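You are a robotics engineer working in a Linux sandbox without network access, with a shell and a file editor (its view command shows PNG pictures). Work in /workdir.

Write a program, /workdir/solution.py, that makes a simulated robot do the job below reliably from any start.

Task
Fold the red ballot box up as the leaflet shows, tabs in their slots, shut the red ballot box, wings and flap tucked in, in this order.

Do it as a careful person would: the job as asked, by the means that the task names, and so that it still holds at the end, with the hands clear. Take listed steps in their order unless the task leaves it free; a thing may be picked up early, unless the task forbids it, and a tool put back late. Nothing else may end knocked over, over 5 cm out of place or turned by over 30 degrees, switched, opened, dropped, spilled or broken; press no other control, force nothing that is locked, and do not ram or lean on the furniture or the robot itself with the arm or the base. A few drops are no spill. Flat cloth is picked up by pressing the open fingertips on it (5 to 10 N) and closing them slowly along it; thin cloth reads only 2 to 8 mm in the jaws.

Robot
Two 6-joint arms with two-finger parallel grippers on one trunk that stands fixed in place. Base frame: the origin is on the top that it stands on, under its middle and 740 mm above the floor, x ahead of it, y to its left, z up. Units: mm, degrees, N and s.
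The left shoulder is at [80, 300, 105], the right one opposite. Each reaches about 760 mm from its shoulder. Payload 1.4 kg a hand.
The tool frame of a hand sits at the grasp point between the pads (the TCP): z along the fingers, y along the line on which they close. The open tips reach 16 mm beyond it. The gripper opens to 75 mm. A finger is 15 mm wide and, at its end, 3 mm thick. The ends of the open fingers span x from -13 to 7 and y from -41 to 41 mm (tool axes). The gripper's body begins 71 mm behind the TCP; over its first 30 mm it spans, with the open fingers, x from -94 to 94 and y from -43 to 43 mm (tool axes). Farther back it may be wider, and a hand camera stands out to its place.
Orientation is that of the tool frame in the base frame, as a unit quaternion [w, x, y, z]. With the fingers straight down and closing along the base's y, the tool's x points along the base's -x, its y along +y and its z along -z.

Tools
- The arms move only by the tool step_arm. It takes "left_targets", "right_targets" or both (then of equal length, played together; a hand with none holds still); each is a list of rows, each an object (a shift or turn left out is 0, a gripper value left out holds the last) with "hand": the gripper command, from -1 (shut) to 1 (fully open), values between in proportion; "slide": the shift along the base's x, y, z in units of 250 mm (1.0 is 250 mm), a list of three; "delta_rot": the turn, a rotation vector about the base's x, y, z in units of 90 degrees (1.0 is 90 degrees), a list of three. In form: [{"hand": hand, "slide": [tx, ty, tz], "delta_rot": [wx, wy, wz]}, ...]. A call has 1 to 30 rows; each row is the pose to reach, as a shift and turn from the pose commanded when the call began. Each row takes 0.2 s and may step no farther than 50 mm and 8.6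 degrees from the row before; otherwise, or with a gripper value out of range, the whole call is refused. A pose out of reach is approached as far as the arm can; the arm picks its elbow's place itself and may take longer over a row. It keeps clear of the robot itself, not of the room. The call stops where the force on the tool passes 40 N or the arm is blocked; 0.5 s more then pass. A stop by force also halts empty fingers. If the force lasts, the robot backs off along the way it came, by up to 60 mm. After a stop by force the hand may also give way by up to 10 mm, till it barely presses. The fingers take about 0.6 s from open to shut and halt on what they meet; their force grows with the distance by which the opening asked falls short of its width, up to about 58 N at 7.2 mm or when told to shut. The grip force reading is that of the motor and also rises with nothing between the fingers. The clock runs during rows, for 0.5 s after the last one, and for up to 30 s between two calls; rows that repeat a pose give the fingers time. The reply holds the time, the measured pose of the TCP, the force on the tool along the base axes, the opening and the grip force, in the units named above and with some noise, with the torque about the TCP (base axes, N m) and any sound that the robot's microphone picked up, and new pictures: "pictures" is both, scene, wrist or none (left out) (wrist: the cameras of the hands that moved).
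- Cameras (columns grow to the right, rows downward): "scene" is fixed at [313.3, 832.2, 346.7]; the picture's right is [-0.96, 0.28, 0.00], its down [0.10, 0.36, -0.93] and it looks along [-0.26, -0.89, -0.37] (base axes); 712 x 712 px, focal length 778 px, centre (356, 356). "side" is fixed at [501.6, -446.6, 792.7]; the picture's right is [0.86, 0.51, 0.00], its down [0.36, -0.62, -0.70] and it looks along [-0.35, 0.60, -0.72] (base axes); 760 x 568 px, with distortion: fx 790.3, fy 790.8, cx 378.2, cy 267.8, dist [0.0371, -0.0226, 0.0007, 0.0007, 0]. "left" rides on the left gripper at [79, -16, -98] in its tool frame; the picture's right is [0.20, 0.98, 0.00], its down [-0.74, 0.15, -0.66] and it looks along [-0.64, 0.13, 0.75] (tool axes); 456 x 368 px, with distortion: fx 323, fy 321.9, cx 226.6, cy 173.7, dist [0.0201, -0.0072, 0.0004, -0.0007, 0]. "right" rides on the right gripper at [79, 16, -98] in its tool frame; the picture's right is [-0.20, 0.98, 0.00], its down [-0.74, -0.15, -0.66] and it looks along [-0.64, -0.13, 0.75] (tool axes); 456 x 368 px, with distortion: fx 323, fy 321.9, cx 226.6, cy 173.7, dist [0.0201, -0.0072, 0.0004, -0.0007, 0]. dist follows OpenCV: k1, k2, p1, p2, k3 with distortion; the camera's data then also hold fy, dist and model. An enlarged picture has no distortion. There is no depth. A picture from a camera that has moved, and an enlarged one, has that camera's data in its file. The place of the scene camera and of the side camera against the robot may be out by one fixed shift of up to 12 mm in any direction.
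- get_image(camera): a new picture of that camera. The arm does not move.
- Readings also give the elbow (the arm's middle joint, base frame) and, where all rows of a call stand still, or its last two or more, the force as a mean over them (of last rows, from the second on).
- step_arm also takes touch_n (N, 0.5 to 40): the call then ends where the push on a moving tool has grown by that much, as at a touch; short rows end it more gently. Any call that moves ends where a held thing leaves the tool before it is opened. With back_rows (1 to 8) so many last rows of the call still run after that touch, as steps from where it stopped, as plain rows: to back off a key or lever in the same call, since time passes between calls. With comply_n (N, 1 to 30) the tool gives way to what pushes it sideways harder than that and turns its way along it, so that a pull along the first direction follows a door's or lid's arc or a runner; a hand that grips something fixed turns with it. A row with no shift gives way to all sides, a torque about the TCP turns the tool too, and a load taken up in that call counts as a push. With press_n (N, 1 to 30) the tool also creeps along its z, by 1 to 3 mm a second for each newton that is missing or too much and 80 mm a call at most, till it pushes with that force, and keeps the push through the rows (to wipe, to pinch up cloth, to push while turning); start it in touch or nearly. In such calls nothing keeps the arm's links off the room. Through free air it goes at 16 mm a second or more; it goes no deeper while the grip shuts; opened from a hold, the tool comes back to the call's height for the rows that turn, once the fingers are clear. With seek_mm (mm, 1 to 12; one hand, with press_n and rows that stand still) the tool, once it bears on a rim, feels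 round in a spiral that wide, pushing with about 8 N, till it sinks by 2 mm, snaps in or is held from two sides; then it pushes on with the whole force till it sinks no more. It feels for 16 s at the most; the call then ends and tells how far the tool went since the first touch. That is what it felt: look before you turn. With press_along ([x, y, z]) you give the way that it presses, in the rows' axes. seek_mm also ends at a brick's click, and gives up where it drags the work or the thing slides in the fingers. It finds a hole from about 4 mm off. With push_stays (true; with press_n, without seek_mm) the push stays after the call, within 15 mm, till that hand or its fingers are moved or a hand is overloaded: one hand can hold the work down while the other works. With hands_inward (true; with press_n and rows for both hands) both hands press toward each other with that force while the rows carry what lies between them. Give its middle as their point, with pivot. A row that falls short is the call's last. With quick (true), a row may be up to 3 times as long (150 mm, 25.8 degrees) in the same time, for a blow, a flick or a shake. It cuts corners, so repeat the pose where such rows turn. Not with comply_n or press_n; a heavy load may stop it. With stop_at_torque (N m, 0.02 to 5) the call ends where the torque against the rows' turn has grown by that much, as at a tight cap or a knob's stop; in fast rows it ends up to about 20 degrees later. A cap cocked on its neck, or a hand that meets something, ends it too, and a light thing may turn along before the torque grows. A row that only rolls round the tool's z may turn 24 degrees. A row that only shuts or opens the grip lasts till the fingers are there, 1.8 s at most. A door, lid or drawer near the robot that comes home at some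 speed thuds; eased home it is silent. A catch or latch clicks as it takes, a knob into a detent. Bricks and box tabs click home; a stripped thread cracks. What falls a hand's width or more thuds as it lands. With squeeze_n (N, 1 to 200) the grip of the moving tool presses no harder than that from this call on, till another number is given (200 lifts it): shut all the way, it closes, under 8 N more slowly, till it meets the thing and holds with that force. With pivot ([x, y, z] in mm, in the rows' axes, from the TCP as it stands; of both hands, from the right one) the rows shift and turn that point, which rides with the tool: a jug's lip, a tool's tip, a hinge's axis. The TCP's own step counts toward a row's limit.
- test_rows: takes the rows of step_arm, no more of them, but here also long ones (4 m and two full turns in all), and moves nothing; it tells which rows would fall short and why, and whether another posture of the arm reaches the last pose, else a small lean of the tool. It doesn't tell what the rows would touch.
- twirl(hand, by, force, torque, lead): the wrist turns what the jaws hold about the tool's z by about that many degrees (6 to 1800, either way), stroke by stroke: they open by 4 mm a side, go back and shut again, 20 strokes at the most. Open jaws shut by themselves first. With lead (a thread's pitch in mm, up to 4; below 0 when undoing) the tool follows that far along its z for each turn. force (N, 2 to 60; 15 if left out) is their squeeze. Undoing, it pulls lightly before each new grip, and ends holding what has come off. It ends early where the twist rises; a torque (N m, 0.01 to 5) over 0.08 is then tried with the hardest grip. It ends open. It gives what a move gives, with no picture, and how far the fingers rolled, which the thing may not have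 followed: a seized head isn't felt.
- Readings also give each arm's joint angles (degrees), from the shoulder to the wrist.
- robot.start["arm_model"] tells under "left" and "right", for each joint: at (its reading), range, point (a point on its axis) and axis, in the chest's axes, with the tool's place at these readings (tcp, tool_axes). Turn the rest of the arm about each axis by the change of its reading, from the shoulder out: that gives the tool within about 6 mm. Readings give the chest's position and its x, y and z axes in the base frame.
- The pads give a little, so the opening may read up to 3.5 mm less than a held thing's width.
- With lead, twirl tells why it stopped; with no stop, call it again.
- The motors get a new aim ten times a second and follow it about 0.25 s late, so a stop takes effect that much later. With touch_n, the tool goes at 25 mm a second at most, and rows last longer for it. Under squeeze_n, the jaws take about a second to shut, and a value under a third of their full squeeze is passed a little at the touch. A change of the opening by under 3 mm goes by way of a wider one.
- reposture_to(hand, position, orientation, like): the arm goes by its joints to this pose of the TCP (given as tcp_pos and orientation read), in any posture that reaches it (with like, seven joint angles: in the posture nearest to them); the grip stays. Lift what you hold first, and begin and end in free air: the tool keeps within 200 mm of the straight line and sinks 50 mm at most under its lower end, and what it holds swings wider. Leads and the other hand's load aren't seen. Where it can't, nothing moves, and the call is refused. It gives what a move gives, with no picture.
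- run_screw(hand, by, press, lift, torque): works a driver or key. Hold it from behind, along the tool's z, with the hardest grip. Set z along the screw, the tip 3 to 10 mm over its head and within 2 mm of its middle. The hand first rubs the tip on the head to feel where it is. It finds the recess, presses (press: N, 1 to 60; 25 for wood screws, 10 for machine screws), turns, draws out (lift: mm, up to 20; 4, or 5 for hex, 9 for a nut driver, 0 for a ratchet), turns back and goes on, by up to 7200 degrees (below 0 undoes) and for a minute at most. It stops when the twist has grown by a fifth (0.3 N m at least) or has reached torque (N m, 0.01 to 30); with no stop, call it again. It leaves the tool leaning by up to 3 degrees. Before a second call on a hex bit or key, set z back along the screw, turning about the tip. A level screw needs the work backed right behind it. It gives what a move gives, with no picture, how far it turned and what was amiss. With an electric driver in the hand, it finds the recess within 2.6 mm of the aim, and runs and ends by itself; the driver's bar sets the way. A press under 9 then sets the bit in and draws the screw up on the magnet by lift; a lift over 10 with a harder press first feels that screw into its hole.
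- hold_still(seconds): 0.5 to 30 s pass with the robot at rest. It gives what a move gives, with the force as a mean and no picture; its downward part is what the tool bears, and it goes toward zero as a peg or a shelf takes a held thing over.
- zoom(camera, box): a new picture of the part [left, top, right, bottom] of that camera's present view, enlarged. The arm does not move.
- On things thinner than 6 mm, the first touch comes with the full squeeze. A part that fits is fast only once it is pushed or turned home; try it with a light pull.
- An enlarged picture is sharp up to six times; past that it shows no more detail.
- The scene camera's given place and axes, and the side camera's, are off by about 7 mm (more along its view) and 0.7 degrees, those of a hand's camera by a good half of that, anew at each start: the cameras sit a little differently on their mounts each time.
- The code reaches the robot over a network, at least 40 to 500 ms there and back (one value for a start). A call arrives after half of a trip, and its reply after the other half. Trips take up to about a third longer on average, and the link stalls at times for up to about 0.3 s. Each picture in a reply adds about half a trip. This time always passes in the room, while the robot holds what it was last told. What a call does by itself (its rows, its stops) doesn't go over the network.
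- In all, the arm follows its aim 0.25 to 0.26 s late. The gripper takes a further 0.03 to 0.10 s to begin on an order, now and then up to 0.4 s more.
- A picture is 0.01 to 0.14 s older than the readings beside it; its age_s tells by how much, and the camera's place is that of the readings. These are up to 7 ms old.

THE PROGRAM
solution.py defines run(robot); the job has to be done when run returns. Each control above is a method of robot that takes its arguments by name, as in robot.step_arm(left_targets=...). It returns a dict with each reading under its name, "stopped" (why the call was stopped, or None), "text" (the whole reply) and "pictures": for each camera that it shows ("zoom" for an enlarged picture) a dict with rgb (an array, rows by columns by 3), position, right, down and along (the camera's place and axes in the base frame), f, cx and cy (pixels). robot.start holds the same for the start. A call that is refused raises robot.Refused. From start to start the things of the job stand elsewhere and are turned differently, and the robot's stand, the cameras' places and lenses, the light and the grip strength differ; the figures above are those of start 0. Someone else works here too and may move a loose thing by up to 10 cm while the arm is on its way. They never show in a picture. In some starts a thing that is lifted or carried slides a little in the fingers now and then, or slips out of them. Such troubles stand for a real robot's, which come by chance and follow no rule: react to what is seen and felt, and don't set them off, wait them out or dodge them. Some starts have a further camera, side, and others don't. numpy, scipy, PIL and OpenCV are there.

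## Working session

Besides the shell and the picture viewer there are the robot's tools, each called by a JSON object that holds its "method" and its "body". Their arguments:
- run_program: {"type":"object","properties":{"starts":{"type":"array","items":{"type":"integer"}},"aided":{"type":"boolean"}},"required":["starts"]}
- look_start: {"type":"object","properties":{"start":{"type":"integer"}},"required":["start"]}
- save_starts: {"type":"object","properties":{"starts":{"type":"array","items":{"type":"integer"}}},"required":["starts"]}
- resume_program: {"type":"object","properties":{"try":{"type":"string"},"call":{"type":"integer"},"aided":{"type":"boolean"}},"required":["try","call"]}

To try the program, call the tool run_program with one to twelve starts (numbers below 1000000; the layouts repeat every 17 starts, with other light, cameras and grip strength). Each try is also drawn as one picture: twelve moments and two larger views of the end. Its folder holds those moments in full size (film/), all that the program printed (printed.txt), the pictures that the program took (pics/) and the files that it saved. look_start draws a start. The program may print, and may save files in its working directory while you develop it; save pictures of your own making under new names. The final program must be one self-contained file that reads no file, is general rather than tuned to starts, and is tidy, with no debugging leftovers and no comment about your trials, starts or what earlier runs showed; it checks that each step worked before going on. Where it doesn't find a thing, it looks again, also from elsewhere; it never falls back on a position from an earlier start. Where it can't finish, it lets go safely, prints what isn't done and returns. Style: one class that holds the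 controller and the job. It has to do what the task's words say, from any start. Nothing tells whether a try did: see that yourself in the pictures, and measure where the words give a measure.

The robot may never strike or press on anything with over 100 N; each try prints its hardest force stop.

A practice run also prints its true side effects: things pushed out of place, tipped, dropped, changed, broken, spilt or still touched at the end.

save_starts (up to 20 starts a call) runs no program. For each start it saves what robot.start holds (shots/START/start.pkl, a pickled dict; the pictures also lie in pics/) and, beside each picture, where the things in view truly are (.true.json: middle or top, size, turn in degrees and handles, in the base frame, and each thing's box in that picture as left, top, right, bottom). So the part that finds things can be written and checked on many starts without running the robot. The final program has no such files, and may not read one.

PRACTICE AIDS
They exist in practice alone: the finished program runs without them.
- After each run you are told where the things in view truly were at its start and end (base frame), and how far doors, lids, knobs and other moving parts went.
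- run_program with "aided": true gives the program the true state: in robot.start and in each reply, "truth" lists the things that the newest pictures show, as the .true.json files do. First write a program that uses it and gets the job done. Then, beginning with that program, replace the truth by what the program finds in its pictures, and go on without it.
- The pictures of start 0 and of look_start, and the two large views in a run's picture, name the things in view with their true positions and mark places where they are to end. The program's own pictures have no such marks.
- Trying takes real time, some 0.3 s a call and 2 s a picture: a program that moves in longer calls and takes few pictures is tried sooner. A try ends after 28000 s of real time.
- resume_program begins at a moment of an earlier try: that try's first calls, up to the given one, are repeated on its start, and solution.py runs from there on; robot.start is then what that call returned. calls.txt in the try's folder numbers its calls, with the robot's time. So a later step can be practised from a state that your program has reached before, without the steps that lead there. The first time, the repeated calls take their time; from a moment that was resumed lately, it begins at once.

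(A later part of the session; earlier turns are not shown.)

```bash
cd /workdir; sed -n 330,594p dev/c_ctl.py; cat dev/devkit.py
```

```text
    def overlook(self, viewpoint):
        """Views from the fixed cameras, and from the free hands once they are out of the way."""
        free = [hand for hand in HANDS if hand not in (self.holder, self.presser)]
        for hand in sorted(free, key=lambda h: self.tip(h)[2]):
            with suppress(Unfinished):
                self.watch(hand, viewpoint)
        return [self.picture(camera) for camera in (*free, *self.fixed)]

    def spread(self, creases):
        """How far each part of the box's state may be from what is expected; the named creases may be anywhere."""
        shift = 4 if self.presser else 10 if self.holder else 30
        spread = {**dict.fromkeys(NAMES[1:], 3), "x": shift, "y": shift, "yaw": shift / 2, "front": 0 if self.holder else 10,
                  "back": 8, "lid": 8, "back ear+": 6, "back ear-": 6, **dict.fromkeys(creases, ANYWHERE)}
        for end in self.seated:
            spread.update(dict.fromkeys(side_panels(end), 0), front=min(2, spread["front"]), back=4)
        return np.array([spread.get(name, 0) for name in STATE], float)

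    def rating(self, views, state, spread):
        """How much of the red the box covers in a state, less what it covers of the rest and how unlikely the state is."""
        if state[STATE["back"]] + state[STATE["lid"]] > 183:
            return -np.inf
        frames = panel_frames(state)
        return (sum(view.votes[covered(view, view.pose, frames)].sum() for view in views)
                - 60 * np.log1p(((state - self.box) / spread.clip(1e-3)) ** 2).sum())

    def settle(self, views, state, spread):
        """Shifts the box and turns its large panels for as long as the rating rises."""
        steps = np.diag([1, 1] + [0.5] * (len(STATE) - 2))
        moves = [steps[STATE[name]] for name in ("x", "y", "yaw", "front", "back", "lid", "flap", "back ear+", "back ear-")
                 if spread[STATE[name]] > 3 or name == "yaw"] + [steps[STATE["back"]] - steps[STATE["lid"]]]
        best = self.rating(views, state, spread)
        for size, move, side in product((24, 12, 12, 6, 6, 3, 3), moves, (1, -1)):
            while (value := self.rating(views, state + side * size * move, spread)) > best:
                state, best = state + side * size * move, value
        return state

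    def scan(self, views, state, spread):
        """Tries all angles of the creases that may be anywhere; the edges tell where the red alone does not."""
        for crease in NAMES[1:]:
            if spread[STATE[crease]] < ANYWHERE or crease.startswith(("top", "inner")):
                continue
            borne = np.isin(RIM[:, 0], [INDEX[name] for name in borne_by(crease)])
            options = sorted(crease_options(state, crease, spread), key=lambda option: self.rating(views, option, spread))
            state = max([state] + options[-32:], key=lambda option: self.rating(views, option, spread) + 60 * (option is state)
                        + sum(edge_rating(view, view.pose, panel_frames(option), RIM[borne], RIM[~borne]) for view in views))
        return state

    def fit_box(self, views, start, spread):
        """Fits the box's state to the edges in views; each camera may be off by a little."""
        n, free = len(STATE), spread == ANYWHERE
        slack = np.ravel([np.repeat((2.5, 0.6) if view.camera in HANDS else (1.0, 0.05), 3) for view in views])

        def model(x):
            frames = panel_frames(x[:n])
            return [((v.pose[0] + e[:3], v.pose[1] @ turn(*e[3:])), frames) for v, e in zip(views, x[n:].reshape(-1, 6))]

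        fit = fit_edges(views, model, np.r_[start, 0 * slack], np.r_[np.where(free, start, self.box), 0 * slack],
                        np.r_[np.where(free, 6, spread), slack], (10, 6, 3, 3), 0.08)
        sought, agreed = (np.bincount(np.concatenate(panels), minlength=len(NAMES)) for panels in zip(
            *((m.sought, m.panel[agree]) for m, agree in zip(fit.matches, fit.agree))))
        fit.x, fit.agreement, fit.least = fit.x[:n], agreed.sum() / max(100, sought.sum()), ((agreed + 5) / (sought + 5)).min()
        fit.rating = self.rating(views, fit.x - np.eye(n)[STATE["lid"]], spread) + EDGE_WORTH * (agreed - 0.35 * sought).sum()
        return fit

    def see_box(self, views, creases):
        """The best fit to some views; where the named creases do not explain them, the box or any other crease has moved."""
        for view in views:
            view.pose = self.camera_pose(view)
            view.votes = red_votes(view, view.pose, self.to_base((0, 0, 30)))
        best = None
        for loose, moved in ((creases, False), (creases, True), (NAMES[1:], False)):
            spread = self.spread(loose)
            state = self.settle(views, self.box if moved else self.scan(views, self.box, spread), spread)
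            fit = self.fit_box(views, self.scan(views, state, spread), spread)
            state = self.scan(views, fit.x, spread)
            if state is not fit.x:
                fit = max(fit, self.fit_box(views, state, spread), key=lambda f: f.rating)
            if best is None or fit.rating > best.rating + 600:
                best = fit
            if best.agreement > 0.8 and best.least > 0.3:
                break
        return best

    def look(self, creases=()):
        """Finds how the box stands and is folded, after a step that has moved some creases, the first one above all."""
        views = []
        for end in self.seated:
            self.expect(zip(side_panels(end), ROLLED))
        for viewpoint in self.VIEWS[::-1 if "lid" in creases[:1] else 1]:
            views = [view for view in views if view.camera in HANDS] + self.overlook(viewpoint)
            fit = self.see_box(views, creases)
            if fit.agreement > 0.75 and fit.doubt[:2].max() < 2.8 and all(fit.doubt[STATE[c]] < 2.2 for c in creases[:1]):
                break
        if fit.agreement < 0.55:
            raise Unfinished("the box is not to be made out")
        self.box = fit.x

    # ------------------------------------------------------------ calibration

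    def find_blank(self):
        """Finds the flat blank with the fixed cameras; failing that, with the hands' cameras too."""
        for viewpoint in (None, *self.VIEWS):
            views = self.overlook(viewpoint) if viewpoint else [self.picture(camera) for camera in self.fixed]
            score, (x, y, yaw) = search_blank(views, [self.camera_pose(v) for v in views])
            self.box[[0, 1, 3]] = (x, y, yaw) if score > 0.4 else (200, 0, 90)
            if score > 0.4:
                return
        raise Unfinished("the blank is nowhere to be seen")

    def lies_still(self):
        """Whether the fixed cameras still show the blank where it was."""
        views, frames = [self.picture(camera) for camera in self.fixed], panel_frames(self.box)
        matches = [match_edges(view, self.camera_pose(view), frames, 3) for view in views]
        return sum((abs(m.offset) < 1.5).sum() for m in matches) > 0.7 * sum(len(m.sought) for m in matches)

    def survey_aims(self, hand):
        """Varied postures from which the hand's camera sees much of the blank."""
        s, frames, random = SIGN[hand], panel_frames(self.box), np.random.default_rng(0)
        view = self.eye[hand]
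        place, look = self.mount[hand]
        options = []
        for _ in range(1500):
            tip = self.to_base([random.uniform(-130, 130), random.uniform(-120, 100), random.uniform(50, 150)])
            r = (turn(z=np.degrees(np.arctan2(tip[1] - 300 * s, tip[0] - 60))) @ turn(y=random.uniform(-45, 15))
                 @ turn(x=random.uniform(-45, 45)) @ turn(z=random.uniform(-100, 100)) @ DOWN)
            q = joints_for(hand, (tip, r))
            if joint_room(q) < 10 or s * tip[1] < -70 or not self.is_roomy(hand, q):
                continue
            view.rods, view.hands = STAND, [((tip, r), 0, 5)]
            pixels = silhouette(view, (tip + r @ place, r @ look), frames, RIM[::3]).pixels
            if len(pixels) > 30:
                options.append((np.sqrt(len(pixels)) * np.linalg.det(np.cov(pixels.T)) ** 0.25, q))
            if len(options) >= 90:
                break
        options = [q for _, q in sorted(options, key=lambda o: -o[0])[:45]]
        chosen = options[:1]
        while len(chosen) < min(8, len(options)):
            chosen.append(max(options, key=lambda q: min(np.linalg.norm((q - c) * [2, 2, 2, 1.5, 1.5, 0.6])
                                                         for c in chosen)))
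        return chosen[:1] + sorted(chosen[1:], key=lambda q: q[5])

    def is_roomy(self, hand, q):
        """Whether the uncalibrated hand stays over the blank, well above it and away from the robot."""
        root, middle, tool = arm_shape(hand, q, 0, self.error[hand])
        depth = self.to_box(tool[:, :3])[:, 1]
        return ((tool[:, 2] - tool[:, 3]).min() > 40 and gap(tool, root) > 25 and depth.max() < 230
                and depth.min() > -260 and gap(np.vstack([middle, tool]), STAND_BALLS) > 40)

    def calibrate(self):
        """Finds the errors of arms and cameras, and the blank's place, from pictures of the flat blank."""
        for hand in HANDS:
            self.take_over(hand, (self.sent[hand][0] + [-20, 0, 10], self.sent[hand][1]))
        for _ in range(4):
            self.error = {name: 0 * error for name, error in self.error.items()}
            self.find_blank()
            views, apexes = [self.picture(camera) for camera in self.fixed], []
            self.adjust(views, [], (14, 9, 5, 3))
            if all(self.survey(hand, views, apexes) for hand in HANDS) and np.median(self.adjust(views, apexes, (5, 3, 3))) > 0.7:
                return
        raise Unfinished("the arms could not be calibrated on the blank")

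    def survey(self, hand, views, apexes):
        """Gathers a hand's views of the blank and of its own fingertips; tells whether they can be used."""
        for q in self.survey_aims(hand):
            with suppress(Unfinished):
                self.travel(hand, q, 0, 30, hold=2)
                self.add_view(views, self.picture(hand))
        enough = sum(view.camera == hand for view in views) > 3
        if enough:
            with suppress(Unfinished):
                apexes += self.see_fingertips(hand, views)
        self.travel(hand, HOME, 0)
        return enough and self.lies_still()

    def misread(self, hand, error):
        """How far an arm's errors put the tool from its first reading, which is good to a few millimetres."""
        q = self.first_joints[hand]
        return (true_pose(hand, q, error)[0] - chain(hand, q)[0][0]) / 2

    def add_view(self, views, view):
        """Brings a hand's view into the calibration of its arm."""
        hand, pose, frames = view.camera, self.camera_pose(view), panel_frames(self.box)
        du, dv = np.degrees(picture_shift(view, pose, frames, 36 if self.error[hand].any() else 54) / view.focal)

        def moved(x):
            return pose[0] + x[:3], pose[1] @ turn(*x[3:])

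        def follow(x):
            p, r = moved(x)
            tool = r @ (self.mount[hand][1] @ turn(*self.error[hand][15:])).T
            k = HANDS.index(hand)
            view.hands[k] = ((p - tool @ (self.mount[hand][0] + self.error[hand][12:15]), tool), *view.hands[k][1:])

        fit = fit_edges([view], lambda x: [(moved(x), frames)], [0, 0, 0, dv, -du, 0], np.zeros(6),
                        np.array([10, 10, 10, 4, 4, 4.0]), (16, 12, 8, 5, 3, 3), before=follow)
        if fit.share[0] < 0.6:
            return
        views.append(view)
        view.match = match_edges(view, moved(fit.x), frames, 2)
        own = [v for v in views if v.camera == hand]

        def errors(x):
            return np.concatenate([edge_errors(v, self.camera_pose(v, x), frames, v.match) / 3 for v in own]
                                  + [x / self.ARM_SPREAD, self.misread(hand, x)])

        x = self.error[hand].copy()
        for _ in range(3):
            base = errors(x)
            x -= np.linalg.lstsq(np.column_stack([(errors(x + d) - base) / 0.02 for d in 0.02 * np.eye(18)]), base,
                                 rcond=None)[0]
        self.error[hand] = x

    def see_fingertips(self, hand, views):
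        """Pixels of the fingertips, open and shut, seen against the plain floor of the blank."""
        end = np.sign(self.to_box(SHOULDER[hand])[0])
        aim = self.roomiest(hand, ([self.aim((10 * end, y, 42), turn(z=roll) @ axes((0, -lean, -1), (0, -1, 0)), grip=75)]
                                   for roll in (0, 180, 30, -30, 150, -150, 60, -60, 120, -120, 90, -90)
                                   for lean, y in product((0.45, 0.25), (0, -20))), enough=32)[0]
        found = []
        for grip, sides in ((75, (1, -1)), (0, (0,))):
            aim.grip = grip
            self.travel(hand, aim, hold=5)
            view = self.picture(hand)
            views.append(view)
            p, r = self.pose(hand)
            for side in sides:
                point = np.array([5.7, side * (self.opening(hand) / 2 + 1.1), -0.5])
                guess, behind = project(view, self.camera_pose(view), p + np.array([point, point - [0, 0, 8]]) @ r.T)
                apex = finger_apex(view, guess, unit(guess - behind))
                if apex is not None:
                    found.append((view, point, apex))
        return found

    def adjust(self, views, apexes, reaches):
        """One fit of the blank's place and all errors to all views; gives the share of the outline found in each."""
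        names = sorted({v.camera for v in views})
        spreads = [self.ARM_SPREAD if c in HANDS else self.CAMERA_SPREAD for c in names]
        cuts = np.cumsum([3] + [len(s) for s in spreads])

        def errors_of(x):
            return {**self.error, **dict(zip(names, np.split(x, cuts)[1:]))}

        def model(x):
            state, errors = np.zeros(len(STATE)), errors_of(x)
            state[[0, 1, 3]] = x[:3]
            frames = panel_frames(state)
            return [(self.camera_pose(v, errors[v.camera]), frames) for v in views]

        def tool_errors(x):
            out = [np.zeros(0)] + [self.misread(hand, errors_of(x)[hand]) for hand in HANDS if hand in names]
            for view, point, pixel in apexes:
                error, (place, look) = errors_of(x)[view.camera], self.mount[view.camera]
                out.append((project(view, (place + error[12:15], look @ turn(*error[15:])), point) - pixel) / 0.5)
            return np.concatenate(out)

        def mask(x):
            for view in views:
                self.mask_robot(view, errors_of(x))

        x = np.concatenate([self.box[[0, 1, 3]]] + [self.error[c] for c in names])
        fit = fit_edges(views, model, x, np.r_[x[:3], np.zeros(len(x) - 3)], np.concatenate([[50, 50, 20]] + spreads),
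                        reaches, extra=tool_errors, before=mask)
        self.box[[0, 1, 3]], self.error = fit.x[:3], errors_of(fit.x)
        return fit.share


import pickle, base64, zlib, time, traceback
from PIL import Image
np.set_printoptions(precision=1, suppress=True, linewidth=200)
TN={'front wall':'front','back wall':'back','lid':'lid','tuck flap':'flap'}
for w,e in (('right','+'),('left','-')):
    TN.update({w+' front ear':'front ear'+e,w+' back ear':'back ear'+e,w+' outer wall':'outer'+e,w+' wall top':'top'+e,w+' inner wall':'inner'+e,w+' lid wing':'wing'+e})
def short(n): return {'front':'F','back':'B','lid':'L','flap':'P'}.get(n) or (''.join(w[0] for w in n.split())+n[-1])
def ints(v): return '['+','.join(f'{x:.0f}' for x in v)+']'
OFFLINE=False
import builtins
def print(*a,**k):
    if OFFLINE: builtins.print(*a,**k)
    else:
        with open('log.txt','a') as f: builtins.print(*a,file=f)
class Dev(BallotBoxJob):
    def __init__(s,robot):
        s.n=0;s.truth={};s.t0=time.time();s.fresh=set();s.seen=set()
        if STATE_BLOB:
            s.__dict__.update(pickle.loads(zlib.decompress(base64.b64decode(STATE_BLOB))));s.robot=robot;s.t0=time.time();s.__dict__.setdefault('rolling',None);s.__dict__.setdefault('leaflet',np.array([0,0,0,np.inf]));s.clicks=s.clicks if isinstance(s.__dict__.get('clicks'),dict) else {e:2*(e in s.__dict__.get('seated',())) for e in MARK};s.__dict__.setdefault('edge',np.inf);s.__dict__.setdefault('holder',None);s.__dict__.setdefault('presser',None);s.__dict__.setdefault('unsure',set(HANDS))
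        else: super().__init__(robot)
        s.note(robot.start)
    def note(s,r):
        if r.get('truth'): s.fresh=set()
        for x in r.get('truth') or []:
            if x['name'].startswith('red ballot box'): s.truth[TN.get(x['name'][15:],x['name'][15:])]=x;s.fresh.add(TN.get(x['name'][15:],''));s.seen.add(TN.get(x['name'][15:],''))
    def call(s,control,**a):
        s.n+=1;r=super().call(control,**a);s.note(r)
        extra=[l for l in r['text'].split('\n') if not l.startswith(('chest','taken','t:','left_','right_')) and 'times;' not in l and 'joints allow' not in l and 'stops so far' not in l]
        if extra: print('TEXT',s.n,extra)
        return r
    def drive(s,ways,*a,**k):
        for h,w in ways.items():
            for q,g in w:
                if joint_room(q)<1: print('LIMIT',s.n+1,h,ints(q));break
        return super().drive(ways,*a,**k)
    def true_state(s):
        t=s.truth;x=s.box.copy()
        for n in NAMES[1:]:
            if n in t: x[STATE[n]]=t[n]['now']
        x[:2]=t['']['centre'][:2];x[3]=t['']['yaw']
        if 'outer+' in s.fresh and 'outer-' in s.fresh:
            u=np.array(t['outer+']['pivot'])-t['outer-']['pivot'];x[3]=np.degrees(np.arctan2(u[1],u[0]))
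        return x
    def gauge(s):
        "offset between my frame and the truth"
        t=s.true_state();s.dyaw=s.box[3]-t[3];s.dpos=s.box[:3]-turn(z=s.dyaw)@t[:3]
    def cheat(s):
        t=s.true_state();t[:3]=turn(z=s.dyaw)@t[:3]+s.dpos;t[3]+=s.dyaw;s.box=t
    def show(s,tag,hands=HANDS):
        t=s.true_state() if s.truth else s.box
        a=' '.join(f"{short(n)}={t[STATE[n]]:.0f}"+('' if n in s.fresh else '?') for n in NAMES[1:] if abs(t[STATE[n]])>1.5 and not(n[:4]=='wing' and 85<t[STATE[n]]<93 and tag[0]==' ') and not(n=='front' and 88<t[STATE[n]]<92) and not(n[-1] in '+-' and n[:4]!='wing' and t[STATE['top'+n[-1]]]>79 and t[STATE['inner'+n[-1]]]>93 and tag!='seat'))
        b=s.truth.get('',{})
        print(f"{tag}#{s.n}",' '.join(f"{h[0].upper()}{ints(s.tip(h))}f{ints(s.force(h))}g{s.opening(h):.0f}" for h in hands),ints(b.get('centre',s.box[:2])),f"{t[3]:.0f}/{b.get('tilt',0)}",a if a!=getattr(s,'last_a',0) else '');s.last_a=a
    def keep(s,name,view,state=None,overlay=True):
        im=view.rgb.copy()
        if overlay:
            for u in silhouette(view,s.camera_pose(view),panel_frames(s.box if state is None else state)).pixels: cv2.circle(im,tuple(np.round(u).astype(int).tolist()),1,(0,255,255),-1)
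        Image.fromarray(im).save(f'v{s.n:03d}_{name}_{view.camera}.jpg',quality=88)
    def snap(s,name,*cams,overlay=False):
        for c in cams or s.fixed: s.keep(name,s.picture(c),overlay=overlay)
    def check(s,name):
        d={k:v for k,v in s.__dict__.items() if k not in('robot','views','fit')};d['reading']={k:v for k,v in s.reading.items() if k!='pictures'}
        for k in('eye','fixed'): d[k]={c:SimpleNamespace(**{a:b for a,b in v.__dict__.items() if a not in('rgb','excess','red')}) for c,v in d[k].items()}
        pickle.dump(d,open(f'ck_{name}.pkl','wb'))
    def roomiest(s,hand,ways,other=None,*a,**k):
        t=time.time();w=super().roomiest(hand,ways,other,*a,**k);o=s.shape(OTHER[hand]) if other is None else other
        R=np.array([[3*joint_room(q),*s.rooms(hand,q,a.grip or 0,panel_frames(a.state),o,a.touch,s.command(hand,a))] for a in w for q in [motor_angles(hand,a.pose,s.error[hand])]])
        r=turn(z=-w[-1].state[3])@w[-1].pose[1]
        if R.min()<18: print(' plan',hand,ints(R.min(0)),'z',ints(100*r[:,2]),'x',ints(100*r[:,0]),'q',ints(s.command(hand,w[-1])),f'{time.time()-t:.1f}s')
        return w
    def picture(s,cam):
        v=super().picture(cam);v.n=s.n;return v
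    def see_box(s,views,creases):
        s.views=views;s.fit=super().see_box(views,creases);s.nsee+=1;return s.fit
    def look(s,creases=()):
        if OFFLINE: s.overlook(s.VIEWS[-1 if 'lid' in creases[:1] else 0]);return
        s.seen=set();before=s.box.copy();s.nsee=0;t0=time.time()
        try: super().look(creases)
        finally:
            if s.nsee:
                f=s.fit;true=None;err=''
                if s.truth:
                    t=s.box.copy();s.box=f.x.copy();s.cheat();true=s.box;s.box=t;e=f.x-true;e[3]=(e[3]+180)%360-180
                    for end in '+-': e[STATE['top'+end]]+=e[STATE['inner'+end]];e[STATE['inner'+end]]=0
                    err=' '.join(f'{short(n) if n in NAMES else n}{e[i]:+.0f}' for n,i in STATE.items() if abs(e[i])>(1.5 if n=='yaw' else 3))
                    s.fresh=s.seen;s.show('look',[h for h in(s.holder,s.presser) if h])
                else: print(f'look#{s.n}',' '.join(f'{short(n) if n in NAMES else n}={f.x[i]:.0f}' for n,i in STATE.items() if abs(f.x[i])>3))
                print(f' see x{s.nsee} ag{f.agreement:.2f} least{f.least:.2f} {time.time()-t0:.0f}s',('ERR '+err) if err else '')
                pickle.dump(dict(views=[SimpleNamespace(**{a:b for a,b in v.__dict__.items() if a not in('rgb','excess','red','votes')}) for v in s.views],true=true,found=f.x,fresh=s.seen,before=before,creases=creases,holder=s.holder,presser=s.presser,tilt=s.truth.get('',{}).get('tilt',0),error=s.error,mount=s.mount,seated=set(s.seated)),open(f'look_{s.n:03d}.pkl','wb'))
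    def attain(s,lack,creases,done,step,tries=3):
        def st():
            s.check(f'{s.n:03d}');print('STEP',lack,creases,'t',s.reading['t'],'real',round(time.time()-s.t0));step()
        super().attain(lack,creases,done,st,tries)
    def follow(s,hand,*a,**k):
        o=super().follow(hand,*a,**k)
        return o
    verbose=1
    def trace(s,hand,aim,lack,offset):
        if s.verbose and not OFFLINE:
            if s.verbose>1: s.snap('t',s.cam)
            s.show(f' lack{ints(lack)}off{ints(offset)}',[hand])
    cam='side'
    def audit(s,hand,aims,tag=''):
        "clearances of aims: joints, root, mast, other arm, table, card"
        other=s.shape(OTHER[hand]);fr=panel_frames(s.box);g=s.grip[hand]
        for a in aims:
            g=g if a.grip is None else a.grip
            q=motor_angles(hand,a.pose,s.error[hand]);print(tag,ints(s.command(hand,a)),ints(s.rooms(hand,q,g,fr,other)))
    def close(s,name,cam,point,mm=30):
        "zoomed picture round a point given in box axes"
        if cam in HANDS:
            p,r=s.pose(cam);place,look=s.mount[cam];e=s.error[cam];pose=(p+r@(place+e[12:15]),r@look@turn(*e[15:]));v=s.eye[cam]
        else: v=s.fixed[cam];pose=s.camera_pose(v)
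        w=s.to_base(np.asarray(point,float));u=project(v,pose,w);h=v.size/v.size[0]*mm*v.focal[0]/np.linalg.norm(w-pose[0]);u=np.clip(u,h,v.size-h)
        r=s.call('zoom',camera=cam,box=[int(x) for x in(*(u-h),*(u+h))])
        im=(255*(r['pictures']['zoom']['rgb']/255.)**.6).astype(np.uint8);Image.fromarray(im).save(f'v{s.n:03d}_{name}_{cam}.jpg',quality=88)
    def point(s,hand,at):
        p,r=s.pose(hand);return s.to_box(p+r@at)
    def lies_still(s):
        r=super().lies_still();print('still',r,s.n,s.truth.get('',{}).get('centre'));return r
    def find_blank(s):
        super().find_blank();print('found',s.box[:4],s.truth.get('',{}).get('centre'),list(s.fixed))
    def adjust(s,views,apexes,reaches):
        r=super().adjust(views,apexes,reaches);print('share',np.round(r,2).tolist(),'apexes',len(apexes));return r
    def setup(s):
        s.calibrate();print(s.box[:4],{k:v for k,v in s.error.items()})
        if s.truth: s.gauge();print('gauge',s.dpos,s.dyaw)
        s.first=s.survey_place();s.check('cal')
```

{"method": "save_starts", "body": {"starts": [1003,2711,4096,7777,12345,23456,54321,99991,123457,250001,333333,480017,555555,654321,777001,812345,900001,987654,999998,314159]}}

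```text
shots/1003: start.pkl, pics/000_scene.true.json, pics/000_right.true.json, pics/000_left.true.json, pics/000_side.true.json
shots/2711: start.pkl, pics/000_scene.true.json, pics/000_right.true.json, pics/000_left.true.json, pics/000_side.true.json
shots/4096: start.pkl, pics/000_scene.true.json, pics/000_right.true.json, pics/000_left.true.json, pics/000_side.true.json
shots/7777: start.pkl, pics/000_scene.true.json, pics/000_right.true.json, pics/000_left.true.json, pics/000_side.true.json
shots/12345: start.pkl, pics/000_scene.true.json, pics/000_right.true.json, pics/000_left.true.json, pics/000_side.true.json
shots/23456: start.pkl, pics/000_scene.true.json, pics/000_right.true.json, pics/000_left.true.json, pics/000_side.true.json
shots/54321: start.pkl, pics/000_scene.true.json, pics/000_right.true.json, pics/000_left.true.json, pics/000_side.true.json
shots/99991: start.pkl, pics/000_scene.true.json, pics/000_right.true.json, pics/000_left.true.json, pics/000_side.true.json
shots/123457: start.pkl, pics/000_scene.true.json, pics/000_right.true.json, pics/000_left.true.json, pics/000_side.true.json
shots/250001: start.pkl, pics/000_scene.true.json, pics/000_right.true.json, pics/000_left.true.json, pics/000_side.true.json
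shots/333333: start.pkl, pics/000_scene.true.json, pics/000_right.true.json, pics/000_left.true.json, pics/000_side.true.json
shots/480017: start.pkl, pics/000_scene.true.json, pics/000_right.true.json, pics/000_left.true.json, pics/000_side.true.json
shots/555555: start.pkl, pics/000_scene.true.json, pics/000_right.true.json, pics/000_left.true.json, pics/000_side.true.json
shots/654321: start.pkl, pics/000_scene.true.json, pics/000_right.true.json, pics/000_left.true.json, pics/000_side.true.json
shots/777001: start.pkl, pics/000_scene.true.json, pics/000_right.true.json, pics/000_left.true.json, pics/000_side.true.json
shots/812345: start.pkl, pics/000_scene.true.json, pics/000_right.true.json, pics/000_left.true.json, pics/000_side.true.json
shots/900001: start.pkl, pics/000_scene.true.json, pics/000_right.true.json, pics/000_left.true.json, pics/000_side.true.json
shots/987654: start.pkl, pics/000_scene.true.json, pics/000_right.true.json, pics/000_left.true.json, pics/000_side.true.json
shots/999998: start.pkl, pics/000_scene.true.json, pics/000_right.true.json, pics/000_left.true.json, pics/000_side.true.json
shots/314159: start.pkl, pics/000_scene.true.json, pics/000_right.true.json, pics/000_left.true.json, pics/000_side.true.json
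```

```bash
cd /workdir; cat dev/a_geo.py
```

```text
import re
from contextlib import suppress
from itertools import product
from types import SimpleNamespace

import cv2
import numpy as np
from scipy.spatial import ConvexHull
from scipy.spatial.distance import cdist
from scipy.spatial.transform import Rotation

# ---------------------------------------------------------------- rotations

def turn(x=0.0, y=0.0, z=0.0):
    """Rotation matrix of a rotation vector in degrees."""
    size = (x * x + y * y + z * z) ** 0.5
    if size < 1e-9:
        return np.eye(3)
    k = np.array([[0, -z, y], [z, 0, -x], [-y, x, 0]]) / size
    return np.eye(3) + np.sin(np.radians(size)) * k + (1 - np.cos(np.radians(size))) * k @ k


def turn_of(matrix):
    return Rotation.from_matrix(matrix).as_rotvec(degrees=True)


def unit(v):
    v = np.asarray(v, float)
    return v / np.linalg.norm(v)


def axes(z, x):
    """Axes with the given z, and x as near to the given one as can be."""
    z = unit(z)
    x = unit(x - z * (z @ x))
    return np.column_stack([x, np.cross(z, x), z])


def sind(a):
    return np.sin(np.radians(a))


def cosd(a):
    return np.cos(np.radians(a))

# ---------------------------------------------------------------- the arms
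# A tool pose is (place of the middle of the fingertips, axes).

HANDS = ("left", "right")
SIGN = {"left": 1, "right": -1}
OTHER = {"left": "right", "right": "left"}
SHOULDER = {h: np.array([60.0, 300.0 * SIGN[h], 105.0]) for h in HANDS}
LOW = np.array([-148, -88, 2, -88, 2, -118.0])
HIGH = np.array([173, 118, 175, 88, 178, 118.0])
HOME = np.array([0, 15, 82, 78, 90, 0.0])
DOWN = np.diag([-1.0, 1.0, -1.0])
TIP = 16.0                                                  # fingertips beyond the TCP
GIVE = np.degrees(1 / np.array([80, 80, 80, 10, 10, 10.0]))  # servo, degrees per N m
FLEX = np.array([0.09, 0.09, 0.08, 0.9, 1.3, 0.9])           # behind the motors, degrees per N m


def chain(hand, q):
    """Tool pose, a point on each joint's axis, and those axes."""
    s = SIGN[hand]
    r = turn(z=-s * q[0])
    p1 = SHOULDER[hand] + 20 * r[:, 0]
    side = r[:, 1]
    p2 = p1 + r @ turn(y=q[1]) @ [0, 0, 264]
    p3 = p2 + r @ turn(y=q[1] + q[2] - 90) @ [245, 0, 60]
    r = r @ turn(y=q[1] + q[2] + q[3] - 180)
    p4, ahead = p3 - 73.9 * r[:, 2], r[:, 0]
    r = r @ turn(x=s * (q[4] - 90)) @ turn(z=s * q[5])
    return ((p4 + r @ [-44, 0, -166.4 - TIP], r @ DOWN), np.array([SHOULDER[hand], p1, p2, p3, p4, p4]),
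            np.array([[0, 0, -s], side, side, side, s * ahead, s * r[:, 2]]))


def joints_for(hand, pose):
    """Joint angles for a tool pose; out of reach, those of the stretched arm."""
    s, (p, r) = SIGN[hand], pose
    wrist = p - (166.4 + TIP) * r[:, 2] - 44 * r[:, 0] - SHOULDER[hand]
    azimuth = np.degrees(np.arctan2(wrist[1], wrist[0]))
    m = turn(z=-azimuth) @ r @ DOWN
    pitch, yaw, roll = np.degrees([np.arctan2(m[0, 2], m[2, 2]), -np.arcsin(np.clip(m[1, 2], -1, 1)),
                                   np.arctan2(m[1, 0], m[1, 1])])
    out, up = np.hypot(*wrist[:2]) - 20 + 73.9 * sind(pitch), wrist[2] + 73.9 * cosd(pitch)
    fore = np.hypot(245, 60)
    bend = np.arccos(np.clip((out ** 2 + up ** 2 - 264 ** 2 - fore ** 2) / (2 * 264 * fore), -1, 1))
    shoulder = np.degrees(np.arctan2(out, up) - np.arctan2(fore * np.sin(bend), 264 + fore * np.cos(bend)))
    elbow = np.degrees(bend + np.arctan2(60, 245))
    return np.array([-s * azimuth, shoulder, elbow, (pitch - shoulder - elbow) % 360 - 180, 90 + s * yaw, s * roll])


def joint_room(q):
    return min((q - LOW).min(), (HIGH - q).min(), q[2] - 20)


def wrist_reach(q):
    """How far the wrist is from the first joint's axis, near which the arm would swing round."""
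    return 20 + 264 * sind(q[1]) + 245 * sind(q[1] + q[2]) - 60 * cosd(q[1] + q[2]) + 73.9 * sind(q[1] + q[2] + q[3])


def torques(hand, q, force, at=(0, 0, 0)):
    """Joint torques (N m) of a force at a point of the tool."""
    (p, r), points, lines = chain(hand, q)
    return (np.cross(p + r @ at - points, force) * lines).sum(1) / 1000


def sag(hand, q):
    """How far the arm's own weight bends each joint."""
    (p, r), pts, lines = chain(hand, q)
    where = np.array([(pts[1] + pts[2]) / 2, (pts[2] + pts[3]) / 2,
                      (pts[3] + pts[4]) / 2 + 30 * SIGN[hand] * lines[4], pts[4] + 20 * r[:, 2],
                      p + r @ [-40, 0, -116]])
    weight = 9.81 * np.array([1.47, 0.98, 0.47, 0.4, 0.55])
    load = np.zeros(6)
    for j in range(1, 6):
        lever = weight[j - 1:] @ (where[j - 1:] - pts[j])
        load[j] = (lever[0] * lines[j, 1] - lever[1] * lines[j, 0]) / 1000
    return FLEX * load


def true_pose(hand, q, error, bent=None):
    """Where the tool is at motor angles q; error: stand shift, stand turn, joint offsets."""
    p, r = chain(hand, q + error[6:12] + (sag(hand, q) if bent is None else bent))[0]
    stand = turn(*error[3:6])
    return SHOULDER[hand] + error[:3] + stand @ (p - SHOULDER[hand]), stand @ r


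def motor_angles(hand, pose, error):
    """The inverse of true_pose."""
    stand = turn(*error[3:6]).T
    q = joints_for(hand, (SHOULDER[hand] + stand @ (pose[0] - SHOULDER[hand] - error[:3]), stand @ pose[1]))
    return q - error[6:12] - sag(hand, q - error[6:12])


def block(xs, ys, zs):
    return np.array([[x, y, z] for x in xs for y in ys for z in zs], float)


# One finger, from its tip back: (z, how far it reaches toward -x, thickness).
FINGER = [(0, -6, 2), (-20, -23, 5.5), (-50, -50, 17), (-68, -88, 26), (-87, -92, 26)]
FINGER_BLOCKS = [np.vstack([block((x, 7), (0, t), (z,)) for z, x, t in pair]) for pair in zip(FINGER, FINGER[1:])]
PALM = block((-94, 12), (-48, 48), (-87, -117))
FINGER_HULLS = [ConvexHull(b).equations for b in FINGER_BLOCKS]
PALM_HULL = ConvexHull(PALM).equations
# The mast and the plates under the arms, as rods (end, end, radius).
STAND = ([((0, 0, 5), (0, 0, 35), 52), ((0, 0, 50), (0, 0, 85), 38), ((0, 0, 80), (-170, 0, 650), 22)]
         + [((x, 211 * s, 44), (x, 389 * s, 44), 14) for x in (41, 62, 83) for s in (1, -1)])


def arm_rods(hand, q, error):
    """The arm behind the palm as rods (end, end, radius)."""
    (p, r), pts, lines = chain(hand, q + error[6:12])
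    side, ahead, y = lines[1], SIGN[hand] * lines[4], -16 * SIGN[hand]
    knee = pts[2] + turn(*(side * -63)) @ unit(pts[3] - pts[2]) * 60
    rods = [(pts[0] - [0, 0, 100], pts[0], 42), (pts[1] - 15 * side, pts[1] + 15 * side, 46), (pts[1], pts[2], 42),
            (pts[2] - 28 * side, pts[2] + 28 * side, 52), (pts[2], knee, 56), (knee, pts[3], 44),
            (pts[3] - 12 * side, pts[3] + 12 * side, 42), (pts[3], pts[4], 38), (pts[4], pts[4] + 75 * ahead, 40),
            (p + r @ [-44, 0, -125], pts[4], 32), (p + r @ [-20, 0, -141], p + r @ [80, y, -124], 7),
            (p + r @ [85, y, -121], p + r @ [87, y, -123], 19)]
    stand = turn(*error[3:6])
    return [(*(SHOULDER[hand] + error[:3] + stand @ (e - SHOULDER[hand]) for e in (a, b)), size) for a, b, size in rods]


def balls_of(rods):
    """Rods as rows of (x, y, z, radius)."""
    ends = np.array([[[*a, size], [*b, size]] for a, b, size in rods], float)
    counts = 1 + (np.linalg.norm(ends[:, 1] - ends[:, 0], axis=1) / ends[:, 0, 3].clip(15)).astype(int)
    return np.vstack([a + np.arange(n + 1)[:, None] / n * (b - a) for (a, b), n in zip(ends, counts)])


FINGER_SKIN = np.array([[x, y, -z] for z in (0, 7, 14, 21, 30, 40, 50, 59, 68, 78)
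                        for reach, thick in [[np.interp(z, [-f[0] for f in FINGER], [f[k] for f in FINGER]) for k in (1, 2)]]
                        for x in np.linspace(reach, 6.5, 2 + int(-reach / 14)) for y in (0, thick)])
BLADE_SKIN = np.array([[x, y, -z] for z in range(0, 69, 2)
                       for reach, thick in [[np.interp(z, [-f[0] for f in FINGER], [f[k] for f in FINGER]) for k in (1, 2)]]
                       for x in (reach, 6.5) for y in (-thick, thick)])
PALM_SKIN = block(np.linspace(-94, 12, 7), np.linspace(-48, 48, 7), (-87, -117))
STAND_BALLS = balls_of(STAND)
NO_ARM = (np.array([[0, 0, 1e4, 0]]),) * 2


def hand_skin(pose, opening):
    """Points on fingers and palm as rows of (x, y, z, 0)."""
    finger = FINGER_SKIN + [0, opening / 2, 0]
    points = np.vstack([finger, finger * [1, -1, 1], PALM_SKIN]) @ pose[1].T + pose[0]
    return np.column_stack([points, np.zeros(len(points))])


def gap(a, b):
    """Least distance between two sets of balls."""
    return (cdist(a[:, :3], b[:, :3]) - a[:, 3:] - b[:, 3]).min()


def arm_shape(hand, q, opening, error):
    """Balls that cover an arm: its root, its forearm, and its hand with the wrist."""
    rods = arm_rods(hand, q, error)
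    return (balls_of(rods[:3]), balls_of(rods[3:6]),
            np.vstack([hand_skin(true_pose(hand, q, error, 0), opening), balls_of(rods[6:])]))


SWEEP = np.array([6, 6, 5.5, 4.5, 3.5, 1.8])  # about how far the hand goes, mm per degree of each joint


def free_way(start, goal, is_free):
    """Joint angles to pass on a free way from start to goal (two growing trees, then short cuts), or None."""
    random = np.random.default_rng(0)

    def reach(a, b, most=np.inf):
        """How far it is free from a toward b."""
        count = int(np.linalg.norm((b - a) * SWEEP) / 11) + 1
        for k in range(count):
            if k >= most or not is_free(a + (b - a) * (k + 1) / count):
                return a + (b - a) * k / count
        return b

    def grow(tree, target, most):
        branch = min(tree, key=lambda way: np.linalg.norm((way[-1] - target) * SWEEP))
        end = reach(branch[-1], target, most)
        if not np.array_equal(end, branch[-1]):
            branch = branch + [end]
            tree.append(branch)
        return branch

    trees, way = [[[start]], [[goal]]], [start, goal] if reach(start, goal) is goal else None
    for k in range(0 if way else 600):
        near = start + (goal - start) * random.uniform() + random.normal(size=6) * (140 + k / 2) / SWEEP
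        one = grow(trees[k % 2], np.clip(near, LOW + 4, HIGH - 4), 10)
        two = grow(trees[1 - k % 2], one[-1], np.inf)
        if np.array_equal(one[-1], two[-1]):
            way = two + one[-2::-1] if k % 2 else one + two[-2::-1]
            break
    if way is None:
        return None
    short, k = [], 0
    while k < len(way) - 1:
        k = next(j for j in range(len(way) - 1, k, -1) if j == k + 1 or reach(way[k], way[j]) is way[j])
        short.append(way[k])
    return short


def tool_turns(leans):
    """Tool axes that lean from straight down by these angles, to all sides and with any roll."""
    return [turn(lean * cosd(side), lean * sind(side)) @ turn(z=roll) @ DOWN
            for lean in leans for side in range(0, 360, 30 if lean else 360) for roll in range(0, 360, 45)]


def blade_turns(inward, leans, slants=(0, 20, -20, 40, -40)):
    """Tool axes whose flat side faces a direction, leaning back from it and slanting across it."""
    across = np.cross(inward, (0, 0, 1))
    return [axes(cosd(slant) * (sind(lean) * np.array(inward) - [0, 0, cosd(lean)]) + sind(slant) * across, side * across)
            for lean in leans for slant in slants for side in (1, -1)]


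def rod_distance(a0, a1, b0, b1):
    """Distance between segments; the arguments broadcast."""
    u, v, w = a1 - a0, b1 - b0, a0 - b0
    uu, vv, uv, uw, vw = ((m * n).sum(-1) for m, n in ((u, u), (v, v), (u, v), (u, w), (v, w)))
    s = np.clip((uv * vw - vv * uw) / (uu * vv - uv * uv + 1e-9), 0, 1)
    t = np.clip((uv * s + vw) / (vv + 1e-9), 0, 1)
    s = np.clip((uv * t - uw) / (uu + 1e-9), 0, 1)
    return np.linalg.norm(w + s[..., None] * u - t[..., None] * v, axis=-1)

# ---------------------------------------------------------------- the box
# Box axes: x along the floor, y toward the lid, z up. Panels are given as they lie in the flat blank:
# (parent, point on the crease, direction of the crease, outline).

def both_halves(half):
    return half + [(-x, y) for x, y in half[::-1]]


def make_panels():
    ear = [(95, 59.7), (143, 59.7), (146.5, 63), (146.5, 101.5), (122, 115), (95, 117)]
    wing = [(87, 122), (96, 123), (106, 127.5), (116, 136), (126, 148), (134, 159), (141, 170), (141, 203), (87, 222)]
    flap = [(82.7, 228.7), (82.7, 266), (81.2, 273.7), (76.8, 280.1), (70.4, 284.5), (62.7, 286)]
    panels = {"floor": (None, (0, 0), (1, 0), both_halves([(98.1, -56.5), (98.1, 56.5)])),
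              "front": ("floor", (0, -56.5), (-1, 0), both_halves([(95, -119.3), (95, -56.5)])),
              "back": ("floor", (0, 56.5), (1, 0), both_halves([(95, 56.5), (95, 119.6)])),
              "lid": ("back", (0, 119.6), (1, 0), both_halves([(87.5, 119.6), (87.5, 228.7)])),
              "flap": ("lid", (0, 228.7), (1, 0), both_halves(flap))}
    for s, end in ((1, "+"), (-1, "-")):
        for name, parent, crease, outline in (
                ("front ear", "front", 95, [(x, -y) for x, y in ear]), ("back ear", "back", 95, ear),
                ("outer", "floor", 98.1, [(98.1, -57.8), (161.2, -57.8), (161.2, 57.8), (98.1, 57.8)]),
                ("top", "outer" + end, 161.2, [(161.2, -53.7), (168, -53.7), (168, 53.7), (161.2, 53.7)]),
                ("inner", "top" + end, 168, [(168, -53.7), (228.3, -51), (228.3, 51), (168, 53.7)]),
                ("wing", "lid", 87, wing)):
            panels[name + end] = (parent, (s * crease, 0), (0, -s), [(s * x, y) for x, y in outline])
    return panels


PANELS = make_panels()
NAMES = list(PANELS)
INDEX = {name: i for i, name in enumerate(NAMES)}
HOLES = {"lid": [both_halves([(45, 154.5), (45, 162.5)])],
         "front": [[(10 * cosd(a), 10 * sind(a) - 119.3) for a in range(0, 181, 30)]]}
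MOMENT = {"front": 210, "back": 210, "lid": 220, "flap": 200, "outer": 130, "top": 120, "inner": 120, "wing": 110,
          "front ear": 62, "back ear": 62}  # N mm at which a crease yields
MARK = {1: "+", -1: "-"}  # the ends of the box
HALF = 1.5  # half the card's thickness
ROLLED = (90, 85, 95, 90, 90)  # the angles of a finished side's panels


def side_panels(end):
    return [name + MARK[end] for name in ("outer", "top", "inner", "front ear", "back ear")]


def sprung(angle):
    """Where a crease comes to rest after a fold to this angle."""
    return 0.6 * angle - 4


def anticlockwise(outline):
    p = np.array(outline, float)
    q = np.roll(p, -1, 0)
    return p if (p[:, 0] * q[:, 1] - p[:, 1] * q[:, 0]).sum() > 0 else p[::-1]


def half_planes(outline):
    p = anticlockwise(outline)
    e = np.roll(p, -1, 0) - p
    n = np.column_stack([e[:, 1], -e[:, 0]]) / np.linalg.norm(e, axis=1)[:, None]
    return n.T, (n * p).sum(1)


BORDERS = [half_planes(PANELS[name][3]) for name in NAMES]
HOLE_BORDERS = [[half_planes(hole) for hole in HOLES.get(name, [])] for name in NAMES]


def on_panel(i, xy):
    normals, offsets = BORDERS[i]
    inside = (xy @ normals < offsets).all(1)
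    for normals, offsets in HOLE_BORDERS[i]:
        inside &= ~(xy @ normals < offsets).all(1)
    return inside


def rim_samples(step):
    """Rows of (panel, x, y, direction x, direction y, whether it is cut or a crease) along all edges."""
    rows = []
    for i, name in enumerate(NAMES):
        for ring in [anticlockwise(PANELS[name][3])] + [anticlockwise(h)[::-1] for h in HOLES.get(name, [])]:
            for a, b in zip(ring, np.roll(ring, -1, 0)):
                t, count = unit(b - a), max(1, round(np.linalg.norm(b - a) / step))
                for p in a + np.outer((np.arange(count) + 0.5) / count, b - a):
                    at_tab = abs(p[0]) > 228 and 17 < abs(p[1]) < 43
                    inward = np.array([[-t[1], t[0]]]) / 2
                    beyond = [k for k in range(len(NAMES)) if on_panel(k, p - inward)[0]]
                    if not at_tab and on_panel(i, p + inward)[0] and all(k < i for k in beyond):
                        rows.append([i, *p, *t, not beyond])
    return np.array(rows)


def borne_by(crease):
    """The panels that move with a crease."""
    return [crease] + [panel for name in NAMES if PANELS[name][0] == crease for panel in borne_by(name)]


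RIM = rim_samples(4)
CORNERS = np.array([[i, x, y] for i, name in enumerate(NAMES) for x, y in PANELS[name][3]])
# The state of the box: x, y, z, yaw, tilt about its x and y, then the angle of every crease.
STATE = {name: i for i, name in enumerate(["x", "y", "z", "yaw", "tilt x", "tilt y"] + NAMES[1:])}
ANYWHERE = 25  # the spread of a crease whose angle is not known


def panel_frames(state):
    """For each panel the turn and shift that take the flat blank to the base frame."""
    r, p = np.empty((len(NAMES), 3, 3)), np.empty((len(NAMES), 3))
    r[0], p[0] = turn(z=state[3]) @ turn(state[4], state[5]), state[:3] + [0, 0, HALF]
    for i, name in enumerate(NAMES[1:], 1):
        parent, (x, y), (dx, dy), _ = PANELS[name]
        j, fold = INDEX[parent], turn(dx * state[5 + i], dy * state[5 + i])
        r[i], p[i] = r[j] @ fold, p[j] + r[j] @ ([x, y, 0] - fold @ [x, y, 0])
    return r, p


def placed(frames, rows):
    """Where rows of (panel, x, y) are."""
    panel = rows[:, 0].astype(int)
    return np.einsum("nij,nj->ni", frames[0][panel, :, :2], rows[:, 1:3]) + frames[1][panel]


def first_hit(frames, origin, rays, own=-1):
    """How far along each ray the card is met, other than the ray's own panel; infinite where it is not."""
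    nearest = np.full(len(rays), np.inf)
    for i, (r, p) in enumerate(zip(*frames)):
        o, d = (origin - p) @ r, rays @ r
        t = (np.sign(o[2]) * HALF - o[2]) / np.where(abs(d[:, 2]) < 1e-9, 1e-9, d[:, 2])
        met = (t > 0) & (t < nearest) & (own != i) & on_panel(i, o[:2] + t[:, None] * d[:, :2])
        nearest[met] = t[met]
    return nearest


def card_distance(frames, points, names=NAMES):
    """Distance of each point from the named panels."""
    nearest = np.full(len(points), np.inf)
    for i in map(INDEX.get, names):
        flat = (points - frames[1][i]) @ frames[0][i]
        beside = (flat[:, :2] @ BORDERS[i][0] - BORDERS[i][1]).max(1)
        nearest = np.minimum(nearest, np.hypot(beside.clip(0), (abs(flat[:, 2]) - HALF).clip(0)))
    return nearest



def crease_options(state, crease, spread):
    """States with a crease at any angle at which it can rest; a side wall may be curled, or caught upright."""
    roll = [STATE[name + crease[-1]] for name in ("top", "inner")
            if crease.startswith("outer") and spread[STATE[name + crease[-1]]] == ANYWHERE]
    rests = [*product(range(0, 70, 7), range(0, 131, 13)), (90, 180)] if roll else product(range(-42, 115, 5), [0])
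    for angle, rolled in rests:
        option = state.copy()
        option[STATE[crease]], option[roll] = angle, rolled / 2
        yield option
```

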